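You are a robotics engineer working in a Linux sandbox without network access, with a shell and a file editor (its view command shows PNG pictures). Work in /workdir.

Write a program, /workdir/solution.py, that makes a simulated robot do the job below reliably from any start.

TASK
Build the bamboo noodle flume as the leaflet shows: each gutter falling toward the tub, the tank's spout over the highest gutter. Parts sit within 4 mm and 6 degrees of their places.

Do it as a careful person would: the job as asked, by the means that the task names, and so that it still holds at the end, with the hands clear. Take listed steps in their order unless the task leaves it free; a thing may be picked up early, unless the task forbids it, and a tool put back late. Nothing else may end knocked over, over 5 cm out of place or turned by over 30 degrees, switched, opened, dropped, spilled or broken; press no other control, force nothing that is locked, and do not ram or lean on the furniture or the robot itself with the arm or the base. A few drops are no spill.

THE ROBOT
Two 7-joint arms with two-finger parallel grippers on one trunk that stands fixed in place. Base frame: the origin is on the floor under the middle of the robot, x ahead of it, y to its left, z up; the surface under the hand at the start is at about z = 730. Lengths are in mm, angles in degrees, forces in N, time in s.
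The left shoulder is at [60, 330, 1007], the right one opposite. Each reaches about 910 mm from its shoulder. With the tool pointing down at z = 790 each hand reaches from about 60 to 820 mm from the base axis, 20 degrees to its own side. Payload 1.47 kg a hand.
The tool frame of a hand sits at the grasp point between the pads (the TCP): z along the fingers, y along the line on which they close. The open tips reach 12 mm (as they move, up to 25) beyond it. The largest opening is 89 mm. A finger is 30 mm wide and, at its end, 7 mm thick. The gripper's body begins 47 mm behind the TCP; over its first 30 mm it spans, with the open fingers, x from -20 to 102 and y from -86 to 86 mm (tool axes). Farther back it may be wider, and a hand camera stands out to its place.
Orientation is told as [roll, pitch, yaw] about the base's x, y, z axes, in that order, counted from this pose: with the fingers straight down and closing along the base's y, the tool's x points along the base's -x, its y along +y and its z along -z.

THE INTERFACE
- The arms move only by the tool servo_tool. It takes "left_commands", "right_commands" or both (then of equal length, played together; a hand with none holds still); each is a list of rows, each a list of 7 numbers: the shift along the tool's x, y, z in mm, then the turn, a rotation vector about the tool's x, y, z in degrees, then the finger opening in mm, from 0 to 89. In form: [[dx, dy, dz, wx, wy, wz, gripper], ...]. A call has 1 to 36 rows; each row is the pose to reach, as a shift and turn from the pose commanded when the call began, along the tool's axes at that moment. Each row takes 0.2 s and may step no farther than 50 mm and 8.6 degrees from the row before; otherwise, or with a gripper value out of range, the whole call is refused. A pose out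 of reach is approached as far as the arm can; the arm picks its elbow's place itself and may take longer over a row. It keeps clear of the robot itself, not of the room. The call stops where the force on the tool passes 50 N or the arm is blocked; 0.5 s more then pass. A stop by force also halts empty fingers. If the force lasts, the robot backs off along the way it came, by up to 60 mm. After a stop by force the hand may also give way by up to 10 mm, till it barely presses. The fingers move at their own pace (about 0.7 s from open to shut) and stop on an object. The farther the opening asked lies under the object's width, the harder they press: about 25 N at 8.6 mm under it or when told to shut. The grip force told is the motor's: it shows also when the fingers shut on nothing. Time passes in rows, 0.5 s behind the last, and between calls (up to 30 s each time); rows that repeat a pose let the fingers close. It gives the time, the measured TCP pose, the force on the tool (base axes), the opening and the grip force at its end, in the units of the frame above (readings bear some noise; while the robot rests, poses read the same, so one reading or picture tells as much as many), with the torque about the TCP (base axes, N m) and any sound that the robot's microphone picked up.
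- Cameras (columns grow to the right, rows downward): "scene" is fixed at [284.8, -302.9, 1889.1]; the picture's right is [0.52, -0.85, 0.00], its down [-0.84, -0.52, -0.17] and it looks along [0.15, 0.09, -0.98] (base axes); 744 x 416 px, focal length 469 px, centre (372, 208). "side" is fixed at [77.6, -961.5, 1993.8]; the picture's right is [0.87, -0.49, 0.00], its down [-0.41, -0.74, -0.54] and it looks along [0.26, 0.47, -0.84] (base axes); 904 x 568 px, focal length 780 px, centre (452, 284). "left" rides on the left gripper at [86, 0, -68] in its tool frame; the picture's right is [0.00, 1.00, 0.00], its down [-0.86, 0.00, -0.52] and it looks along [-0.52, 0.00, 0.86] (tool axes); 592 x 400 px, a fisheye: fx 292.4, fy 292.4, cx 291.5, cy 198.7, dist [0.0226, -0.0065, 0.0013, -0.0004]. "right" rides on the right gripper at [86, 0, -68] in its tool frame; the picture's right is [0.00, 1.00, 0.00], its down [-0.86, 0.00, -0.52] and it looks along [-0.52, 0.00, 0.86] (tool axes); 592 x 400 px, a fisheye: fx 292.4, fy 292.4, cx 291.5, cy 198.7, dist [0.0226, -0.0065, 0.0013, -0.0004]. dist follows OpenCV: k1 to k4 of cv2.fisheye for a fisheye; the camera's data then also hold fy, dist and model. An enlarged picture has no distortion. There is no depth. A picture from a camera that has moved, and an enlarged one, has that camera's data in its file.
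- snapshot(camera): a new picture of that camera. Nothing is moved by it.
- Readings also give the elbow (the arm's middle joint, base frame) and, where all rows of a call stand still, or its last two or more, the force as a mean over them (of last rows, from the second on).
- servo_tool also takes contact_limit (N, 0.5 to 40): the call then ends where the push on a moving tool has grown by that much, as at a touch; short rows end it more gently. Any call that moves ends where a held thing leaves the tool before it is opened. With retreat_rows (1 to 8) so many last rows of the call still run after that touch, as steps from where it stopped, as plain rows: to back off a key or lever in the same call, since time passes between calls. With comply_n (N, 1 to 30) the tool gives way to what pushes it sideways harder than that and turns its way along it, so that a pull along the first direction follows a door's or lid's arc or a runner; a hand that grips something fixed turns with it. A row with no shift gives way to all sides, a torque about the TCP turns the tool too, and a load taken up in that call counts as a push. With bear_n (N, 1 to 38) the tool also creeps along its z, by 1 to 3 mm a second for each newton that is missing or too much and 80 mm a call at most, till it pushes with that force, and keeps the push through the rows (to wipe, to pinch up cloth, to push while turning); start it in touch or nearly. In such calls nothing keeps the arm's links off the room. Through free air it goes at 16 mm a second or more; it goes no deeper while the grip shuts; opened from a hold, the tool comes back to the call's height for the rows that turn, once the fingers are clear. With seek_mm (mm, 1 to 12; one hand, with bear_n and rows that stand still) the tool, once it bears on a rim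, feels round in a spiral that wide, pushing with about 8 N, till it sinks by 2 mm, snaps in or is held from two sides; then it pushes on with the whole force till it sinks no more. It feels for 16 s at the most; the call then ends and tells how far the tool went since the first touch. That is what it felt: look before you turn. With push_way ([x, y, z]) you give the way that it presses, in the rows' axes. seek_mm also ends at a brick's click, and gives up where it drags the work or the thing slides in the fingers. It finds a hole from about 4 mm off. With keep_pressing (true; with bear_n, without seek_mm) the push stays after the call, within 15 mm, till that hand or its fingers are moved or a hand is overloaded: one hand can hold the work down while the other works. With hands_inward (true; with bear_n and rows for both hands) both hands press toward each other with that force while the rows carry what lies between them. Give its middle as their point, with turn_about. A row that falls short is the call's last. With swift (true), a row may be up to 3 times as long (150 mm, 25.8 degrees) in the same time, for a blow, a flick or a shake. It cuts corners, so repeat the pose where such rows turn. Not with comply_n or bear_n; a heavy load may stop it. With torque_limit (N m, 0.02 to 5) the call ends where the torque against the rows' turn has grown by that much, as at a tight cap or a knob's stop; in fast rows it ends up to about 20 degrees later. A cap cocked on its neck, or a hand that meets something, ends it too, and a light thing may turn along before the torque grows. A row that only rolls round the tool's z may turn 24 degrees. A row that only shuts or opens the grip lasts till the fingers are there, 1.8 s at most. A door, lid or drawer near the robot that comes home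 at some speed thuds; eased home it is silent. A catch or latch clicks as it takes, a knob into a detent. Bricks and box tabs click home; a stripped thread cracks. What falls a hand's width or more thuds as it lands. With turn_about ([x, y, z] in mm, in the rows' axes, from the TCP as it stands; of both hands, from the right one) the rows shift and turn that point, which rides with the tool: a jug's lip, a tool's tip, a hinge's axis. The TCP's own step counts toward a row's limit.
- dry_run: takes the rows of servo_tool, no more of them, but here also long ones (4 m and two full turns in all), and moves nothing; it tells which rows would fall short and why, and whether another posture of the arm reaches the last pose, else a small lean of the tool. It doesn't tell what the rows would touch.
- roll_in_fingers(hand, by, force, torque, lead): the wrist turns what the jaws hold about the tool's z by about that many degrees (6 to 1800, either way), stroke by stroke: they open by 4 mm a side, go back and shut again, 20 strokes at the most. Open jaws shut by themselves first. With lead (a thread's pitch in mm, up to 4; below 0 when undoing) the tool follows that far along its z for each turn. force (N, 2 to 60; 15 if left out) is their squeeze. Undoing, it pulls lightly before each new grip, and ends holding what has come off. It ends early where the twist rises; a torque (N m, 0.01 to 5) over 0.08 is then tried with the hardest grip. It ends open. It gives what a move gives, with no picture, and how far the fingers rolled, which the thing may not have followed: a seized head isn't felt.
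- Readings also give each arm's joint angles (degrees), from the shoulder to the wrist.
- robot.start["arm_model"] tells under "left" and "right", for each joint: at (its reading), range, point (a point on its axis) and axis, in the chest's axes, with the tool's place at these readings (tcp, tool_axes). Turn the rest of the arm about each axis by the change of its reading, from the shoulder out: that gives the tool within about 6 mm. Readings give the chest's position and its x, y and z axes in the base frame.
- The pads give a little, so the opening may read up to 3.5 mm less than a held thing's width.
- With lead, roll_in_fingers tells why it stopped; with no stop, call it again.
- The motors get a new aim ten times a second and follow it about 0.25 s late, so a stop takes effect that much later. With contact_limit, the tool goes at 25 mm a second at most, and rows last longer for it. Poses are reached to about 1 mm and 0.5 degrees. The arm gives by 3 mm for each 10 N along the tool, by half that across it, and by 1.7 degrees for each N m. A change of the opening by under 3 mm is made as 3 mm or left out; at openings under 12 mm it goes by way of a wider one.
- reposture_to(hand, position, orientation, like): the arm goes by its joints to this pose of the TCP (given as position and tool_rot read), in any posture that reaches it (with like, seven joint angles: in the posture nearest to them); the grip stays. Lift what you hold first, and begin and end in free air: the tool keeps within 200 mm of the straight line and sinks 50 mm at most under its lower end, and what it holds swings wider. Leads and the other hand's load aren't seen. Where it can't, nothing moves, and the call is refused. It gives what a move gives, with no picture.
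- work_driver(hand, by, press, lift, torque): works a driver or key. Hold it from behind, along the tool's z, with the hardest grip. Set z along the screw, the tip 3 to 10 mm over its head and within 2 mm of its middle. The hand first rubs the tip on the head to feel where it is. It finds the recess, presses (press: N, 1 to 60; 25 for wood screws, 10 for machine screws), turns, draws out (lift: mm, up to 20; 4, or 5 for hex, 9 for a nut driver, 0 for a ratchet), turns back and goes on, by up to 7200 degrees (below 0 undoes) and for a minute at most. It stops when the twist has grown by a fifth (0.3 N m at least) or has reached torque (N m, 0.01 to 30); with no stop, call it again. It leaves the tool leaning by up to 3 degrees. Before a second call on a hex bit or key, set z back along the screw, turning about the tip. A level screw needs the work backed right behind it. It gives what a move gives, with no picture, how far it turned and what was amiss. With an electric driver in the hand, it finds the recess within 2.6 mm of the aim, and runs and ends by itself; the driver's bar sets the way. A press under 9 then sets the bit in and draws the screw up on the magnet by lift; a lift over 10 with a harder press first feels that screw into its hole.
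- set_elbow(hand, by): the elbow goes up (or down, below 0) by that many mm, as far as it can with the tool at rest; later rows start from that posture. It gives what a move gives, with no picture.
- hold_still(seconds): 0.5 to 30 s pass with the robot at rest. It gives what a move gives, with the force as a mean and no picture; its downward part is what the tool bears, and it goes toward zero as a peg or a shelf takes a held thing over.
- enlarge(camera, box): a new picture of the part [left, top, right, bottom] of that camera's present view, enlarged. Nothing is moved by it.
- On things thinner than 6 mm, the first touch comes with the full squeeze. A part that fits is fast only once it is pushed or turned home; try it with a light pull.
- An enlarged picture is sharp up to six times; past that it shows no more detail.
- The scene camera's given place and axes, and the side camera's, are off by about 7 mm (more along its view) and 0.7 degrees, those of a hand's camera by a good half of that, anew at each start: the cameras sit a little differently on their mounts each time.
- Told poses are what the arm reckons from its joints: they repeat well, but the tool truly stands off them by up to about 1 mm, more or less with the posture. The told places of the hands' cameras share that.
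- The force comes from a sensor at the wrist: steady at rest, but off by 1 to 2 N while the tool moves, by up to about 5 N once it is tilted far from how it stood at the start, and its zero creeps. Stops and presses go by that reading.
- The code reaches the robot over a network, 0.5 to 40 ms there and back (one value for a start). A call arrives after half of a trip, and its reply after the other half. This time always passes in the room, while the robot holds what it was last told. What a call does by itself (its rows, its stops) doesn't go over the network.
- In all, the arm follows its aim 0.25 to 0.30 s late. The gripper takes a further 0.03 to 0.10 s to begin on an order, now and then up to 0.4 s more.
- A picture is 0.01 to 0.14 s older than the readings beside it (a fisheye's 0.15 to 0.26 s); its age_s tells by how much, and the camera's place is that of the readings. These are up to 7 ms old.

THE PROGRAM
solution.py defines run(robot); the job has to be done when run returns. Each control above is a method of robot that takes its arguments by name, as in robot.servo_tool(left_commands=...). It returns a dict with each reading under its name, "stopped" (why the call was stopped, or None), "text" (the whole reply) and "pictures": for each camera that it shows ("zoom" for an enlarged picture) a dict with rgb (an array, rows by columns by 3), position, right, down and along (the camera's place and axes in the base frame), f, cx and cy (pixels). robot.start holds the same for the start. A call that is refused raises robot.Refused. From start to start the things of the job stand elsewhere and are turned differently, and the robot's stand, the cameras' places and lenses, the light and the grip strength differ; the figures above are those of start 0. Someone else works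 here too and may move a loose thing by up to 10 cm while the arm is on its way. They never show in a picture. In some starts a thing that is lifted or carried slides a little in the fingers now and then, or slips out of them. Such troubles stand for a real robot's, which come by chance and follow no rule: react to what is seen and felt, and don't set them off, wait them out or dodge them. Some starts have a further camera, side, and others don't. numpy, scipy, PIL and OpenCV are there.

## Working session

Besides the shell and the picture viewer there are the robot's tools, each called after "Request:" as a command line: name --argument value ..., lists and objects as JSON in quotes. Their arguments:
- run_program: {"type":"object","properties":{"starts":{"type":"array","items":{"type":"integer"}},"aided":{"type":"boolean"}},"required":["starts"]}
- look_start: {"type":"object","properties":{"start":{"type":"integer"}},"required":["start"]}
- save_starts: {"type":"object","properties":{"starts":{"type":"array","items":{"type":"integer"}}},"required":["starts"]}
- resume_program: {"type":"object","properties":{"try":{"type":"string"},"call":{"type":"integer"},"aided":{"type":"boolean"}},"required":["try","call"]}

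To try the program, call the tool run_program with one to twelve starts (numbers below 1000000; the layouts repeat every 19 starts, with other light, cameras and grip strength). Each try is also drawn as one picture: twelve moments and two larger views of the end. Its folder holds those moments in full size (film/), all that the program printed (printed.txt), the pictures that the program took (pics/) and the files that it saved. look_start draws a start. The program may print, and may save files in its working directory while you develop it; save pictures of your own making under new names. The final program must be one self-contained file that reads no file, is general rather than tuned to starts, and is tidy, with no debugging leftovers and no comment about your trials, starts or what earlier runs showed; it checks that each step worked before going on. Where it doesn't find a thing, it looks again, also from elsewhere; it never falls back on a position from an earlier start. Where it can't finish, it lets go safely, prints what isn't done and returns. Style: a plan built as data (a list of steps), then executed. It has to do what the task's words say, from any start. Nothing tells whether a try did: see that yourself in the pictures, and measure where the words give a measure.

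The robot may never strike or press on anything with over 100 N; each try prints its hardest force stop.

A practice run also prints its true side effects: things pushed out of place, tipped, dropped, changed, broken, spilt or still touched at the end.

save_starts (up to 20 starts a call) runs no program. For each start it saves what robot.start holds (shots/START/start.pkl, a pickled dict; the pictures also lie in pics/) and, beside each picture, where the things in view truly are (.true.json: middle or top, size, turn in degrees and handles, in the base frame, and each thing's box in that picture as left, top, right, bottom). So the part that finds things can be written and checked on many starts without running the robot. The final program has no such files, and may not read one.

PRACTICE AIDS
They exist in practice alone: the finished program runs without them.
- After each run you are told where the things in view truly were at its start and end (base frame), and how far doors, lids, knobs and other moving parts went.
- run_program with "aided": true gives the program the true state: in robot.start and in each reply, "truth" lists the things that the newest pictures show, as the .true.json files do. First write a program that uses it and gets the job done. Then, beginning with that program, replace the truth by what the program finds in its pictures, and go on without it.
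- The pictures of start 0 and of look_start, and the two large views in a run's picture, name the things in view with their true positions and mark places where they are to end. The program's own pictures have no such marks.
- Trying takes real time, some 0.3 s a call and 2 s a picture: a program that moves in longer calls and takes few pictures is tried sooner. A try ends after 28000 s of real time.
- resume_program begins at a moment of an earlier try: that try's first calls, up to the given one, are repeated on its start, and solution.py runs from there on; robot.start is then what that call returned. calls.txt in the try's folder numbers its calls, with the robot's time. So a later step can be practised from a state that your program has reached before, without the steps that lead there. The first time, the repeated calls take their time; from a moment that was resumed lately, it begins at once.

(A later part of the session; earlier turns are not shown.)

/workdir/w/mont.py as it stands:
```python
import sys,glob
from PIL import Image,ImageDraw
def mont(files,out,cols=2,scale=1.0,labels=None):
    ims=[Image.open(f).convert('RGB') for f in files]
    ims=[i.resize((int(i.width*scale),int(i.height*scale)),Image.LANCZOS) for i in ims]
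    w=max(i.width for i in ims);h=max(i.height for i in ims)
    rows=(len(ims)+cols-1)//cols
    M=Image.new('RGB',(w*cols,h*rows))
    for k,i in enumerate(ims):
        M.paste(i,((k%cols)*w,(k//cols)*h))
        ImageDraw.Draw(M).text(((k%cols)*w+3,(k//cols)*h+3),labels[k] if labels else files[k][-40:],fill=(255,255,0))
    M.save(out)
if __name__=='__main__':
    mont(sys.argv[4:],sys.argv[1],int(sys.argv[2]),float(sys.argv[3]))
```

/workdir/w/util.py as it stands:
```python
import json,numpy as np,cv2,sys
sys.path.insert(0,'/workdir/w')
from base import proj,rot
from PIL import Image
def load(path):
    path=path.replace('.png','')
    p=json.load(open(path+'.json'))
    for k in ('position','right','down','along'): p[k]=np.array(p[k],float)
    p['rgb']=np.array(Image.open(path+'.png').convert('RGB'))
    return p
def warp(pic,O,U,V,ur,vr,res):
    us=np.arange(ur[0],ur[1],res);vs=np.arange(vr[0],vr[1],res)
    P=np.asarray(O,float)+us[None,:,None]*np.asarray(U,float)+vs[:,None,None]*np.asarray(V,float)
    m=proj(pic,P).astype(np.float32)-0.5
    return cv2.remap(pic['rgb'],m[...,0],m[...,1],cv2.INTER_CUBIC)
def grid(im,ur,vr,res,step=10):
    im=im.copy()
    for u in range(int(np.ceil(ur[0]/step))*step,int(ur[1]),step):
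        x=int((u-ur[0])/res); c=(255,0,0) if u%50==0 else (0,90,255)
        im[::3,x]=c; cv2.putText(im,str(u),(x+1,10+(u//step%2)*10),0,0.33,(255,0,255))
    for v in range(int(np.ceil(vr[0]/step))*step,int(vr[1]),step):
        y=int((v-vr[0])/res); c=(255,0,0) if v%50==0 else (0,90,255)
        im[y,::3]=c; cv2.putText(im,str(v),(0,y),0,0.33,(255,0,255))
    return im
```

View /workdir/w/m1.png

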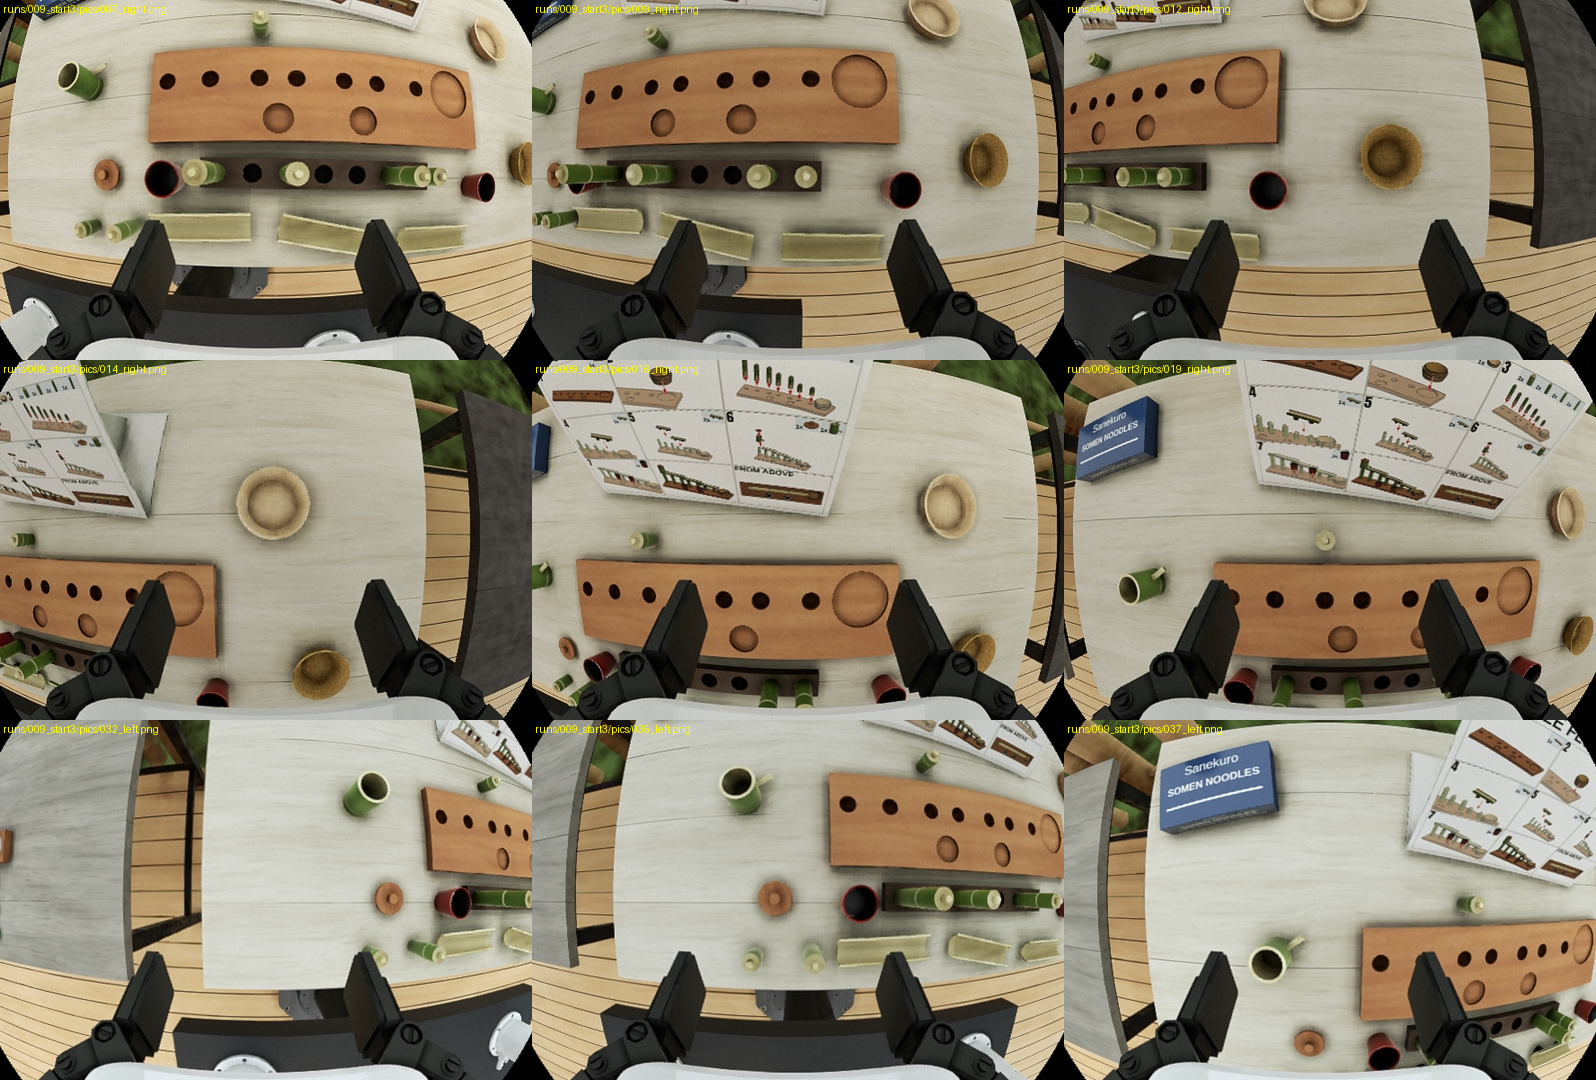

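```bash
cd /workdir; ls runs/00{3,4,5}_start0/pics/*.png | grep -v 000_ | sed 's/runs.//; s/_start0.pics//' | tr '\n' ' '; python3 w/mont.py w/m1.png 5 0.55 $(ls runs/00{4,5}_start0/pics/*zoom*.png | head -20)
```

```text
003/002_right.png 003/003_zoom.png 003/004_zoom.png 003/005_zoom.png 003/006_zoom.png 003/007_zoom.png 004/002_right.png 004/003_zoom.png 004/004_zoom.png 004/005_zoom.png 004/006_zoom.png 004/007_zoom.png 004/008_zoom.png 004/009_zoom.png 004/010_zoom.png 004/011_zoom.png 005/002_right.png 005/003_zoom.png 005/005_right.png 005/006_zoom.png 005/009_right.png 005/010_zoom.png 005/012_right.png 005/013_zoom.png 005/015_right.png 005/016_zoom.png 005/019_right.png 005/020_zoom.png 005/022_right.png 005/023_zoom.png 005/025_right.png 005/026_zoom.png 005/029_left.png 005/030_zoom.png 005/032_left.png 005/033_zoom.png 005/035_left.png 005/036_zoom.png 005/039_left.png 005/040_zoom.png 
```

View /workdir/w/m1.png

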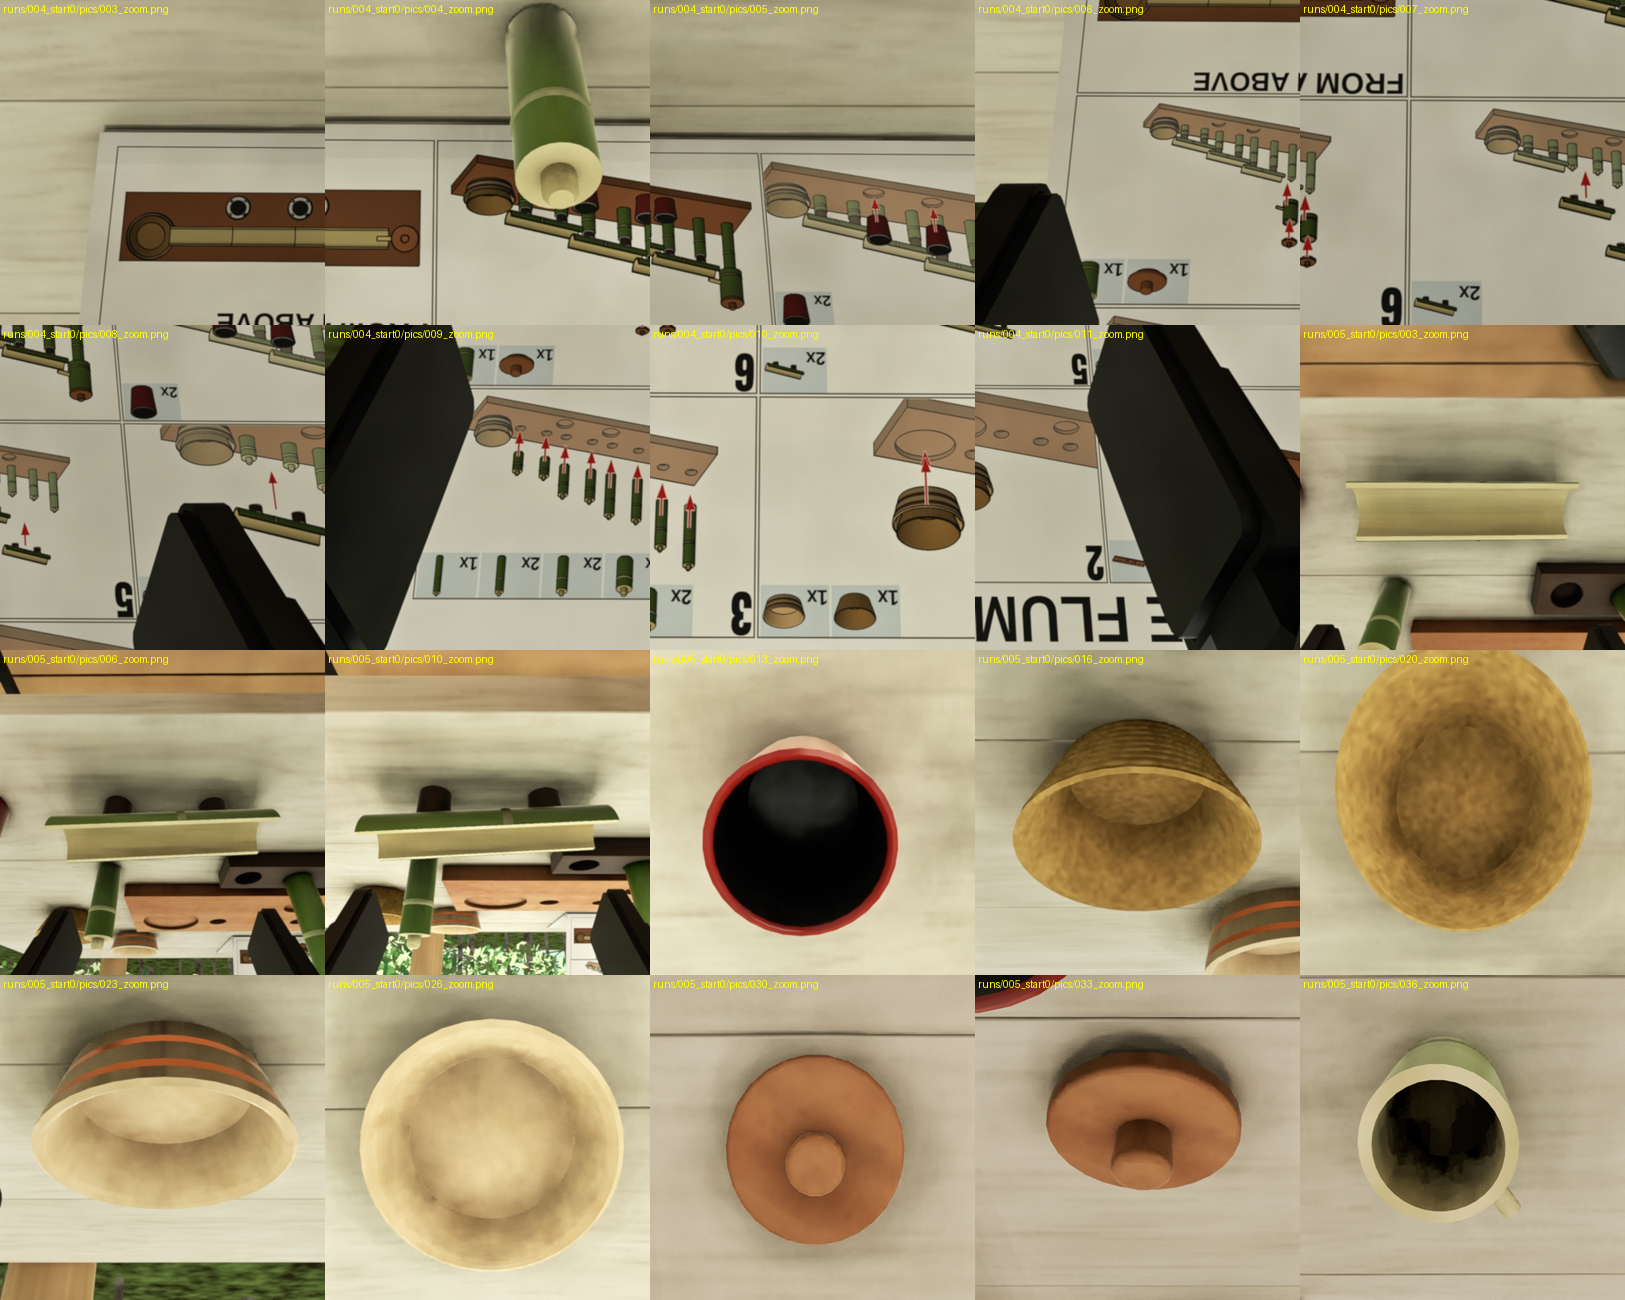

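```bash
cd /workdir; python3 w/col.py; python3 - <<'E'
import sys;sys.path.insert(0,'w')
from util import *
ims=[]
for f in ('runs/009_start3/pics/019_right','runs/009_start3/pics/037_left'):
    p=load(f); print(p['position'])
p=load('runs/009_start3/pics/037_left')
im=warp(p,[0,0,770],[0,-1,0],[-1,0,0],(-420,-50),(-1080,-800),0.5)
Image.fromarray(grid(im,(-420,-50),(-1080,-800),0.5,20)).save('w/m1.png')
E
```

```text
table    18000 [-0.47 -0.1  -0.    0.04  0.09] [-0.02 -0.01  0.    0.01  0.03] [-0.06 -0.02  0.    0.02  0.06]
w        180 [138.67 157.17 168.5  179.46 197.03] [-0.03  0.    0.02  0.03  0.07] [0.06 0.09 0.11 0.14 0.17]
board    3751 [-0.55 -0.48 -0.43 -0.37 -0.3 ] [0.26 0.3  0.33 0.35 0.37] [0.25 0.27 0.29 0.3  0.33]
cap      3256 [-0.75 -0.37 -0.24 -0.14  0.02] [-0.03  0.01  0.03  0.05  0.07] [0.11 0.18 0.23 0.27 0.38]
side20   443 [-1.25 -1.08 -0.99 -0.92 -0.54] [-0.26 -0.23 -0.2  -0.17 -0.08] [0.32 0.52 0.65 0.74 0.8 ]
rack     259 [-1.73 -1.42 -1.27 -1.09 -0.18] [-0.28 -0.05  0.13  0.17  0.22] [0.04 0.09 0.14 0.32 0.8 ]
side0    130 [-0.39 -0.3  -0.2  -0.13 -0.02] [-0.    0.02  0.03  0.04  0.06] [0.14 0.19 0.21 0.25 0.3 ]
gutter   3736 [-0.54 -0.43 -0.37 -0.31 -0.22] [0.02 0.04 0.05 0.06 0.07] [0.2  0.23 0.26 0.28 0.32]
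tankin   2010 [-2.48 -2.01 -1.61 -1.28 -0.63] [-0.01  0.03  0.06  0.08  0.13] [0.06 0.27 0.33 0.38 0.46]
tankout  1481 [-1.32 -1.18 -1.04 -0.93 -0.75] [-0.3  -0.26 -0.24 -0.22 -0.19] [0.54 0.61 0.65 0.68 0.81]
lid      1984 [-1.12 -0.79 -0.67 -0.57 -0.42] [0.31 0.35 0.38 0.4  0.45] [0.24 0.28 0.3  0.32 0.39]
cupin    1876 [-2.94 -2.8  -2.69 -2.53 -1.52] [-0.1  -0.02  0.02  0.09  0.35] [-0.19 -0.13 -0.08 -0.05  0.06]
cupout   1072 [-2.57 -1.59 -1.35 -1.13 -0.79] [0.08 0.67 0.79 0.9  1.11] [-0.08  0.04  0.1   0.13  0.2 ]
side40   718 [-1.5  -1.3  -1.17 -0.94 -0.37] [-0.33 -0.28 -0.25 -0.15 -0.06] [0.25 0.54 0.77 0.84 0.94]
side10   180 [-1.2  -1.02 -0.78 -0.41 -0.13] [-0.23 -0.19 -0.13 -0.01  0.05] [0.18 0.27 0.46 0.62 0.7 ]
side30   568 [-1.39 -1.24 -1.08 -0.73 -0.31] [-0.3  -0.26 -0.22 -0.11 -0.02] [0.23 0.4  0.7  0.81 0.9 ]
basket   1315 [-1.39 -1.11 -0.89 -0.72 -0.55] [0.21 0.24 0.25 0.27 0.3 ] [0.44 0.49 0.52 0.56 0.68]
tub      1711 [-0.64 -0.41 -0.24 -0.14 -0.04] [0.07 0.1  0.13 0.15 0.18] [0.13 0.17 0.19 0.21 0.25]
[ 672.2 -200.1 1153.4]
[ 670.5   50.7 1145.4]
```

```bash
cd /workdir; python3 - <<'E'
import sys;sys.path.insert(0,'w')
from util import *
# leaflet rectified in start 3, box in start 3
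p=load('runs/009_start3/pics/037_left');q=load('runs/009_start3/pics/039_left')
a=[grid(warp(x,[0,0,770],[0,-1,0],[-1,0,0],(-480,-140),(-1020,-740),0.6),(-480,-140),(-1020,-740),0.6,20) for x in (p,q)]
p=load('runs/009_start3/pics/019_right')
b=grid(warp(p,[0,0,730],[0,-1,0],[-1,0,0],(0,680),(-900,-620),0.6),(0,680),(-900,-620),0.6,20)
a=np.hstack(a); w=min(a.shape[1],b.shape[1])
Image.fromarray(np.vstack([a[:,:w],b[:,:w]])).save('w/m1.png')
E
```

```text
(no output)
```

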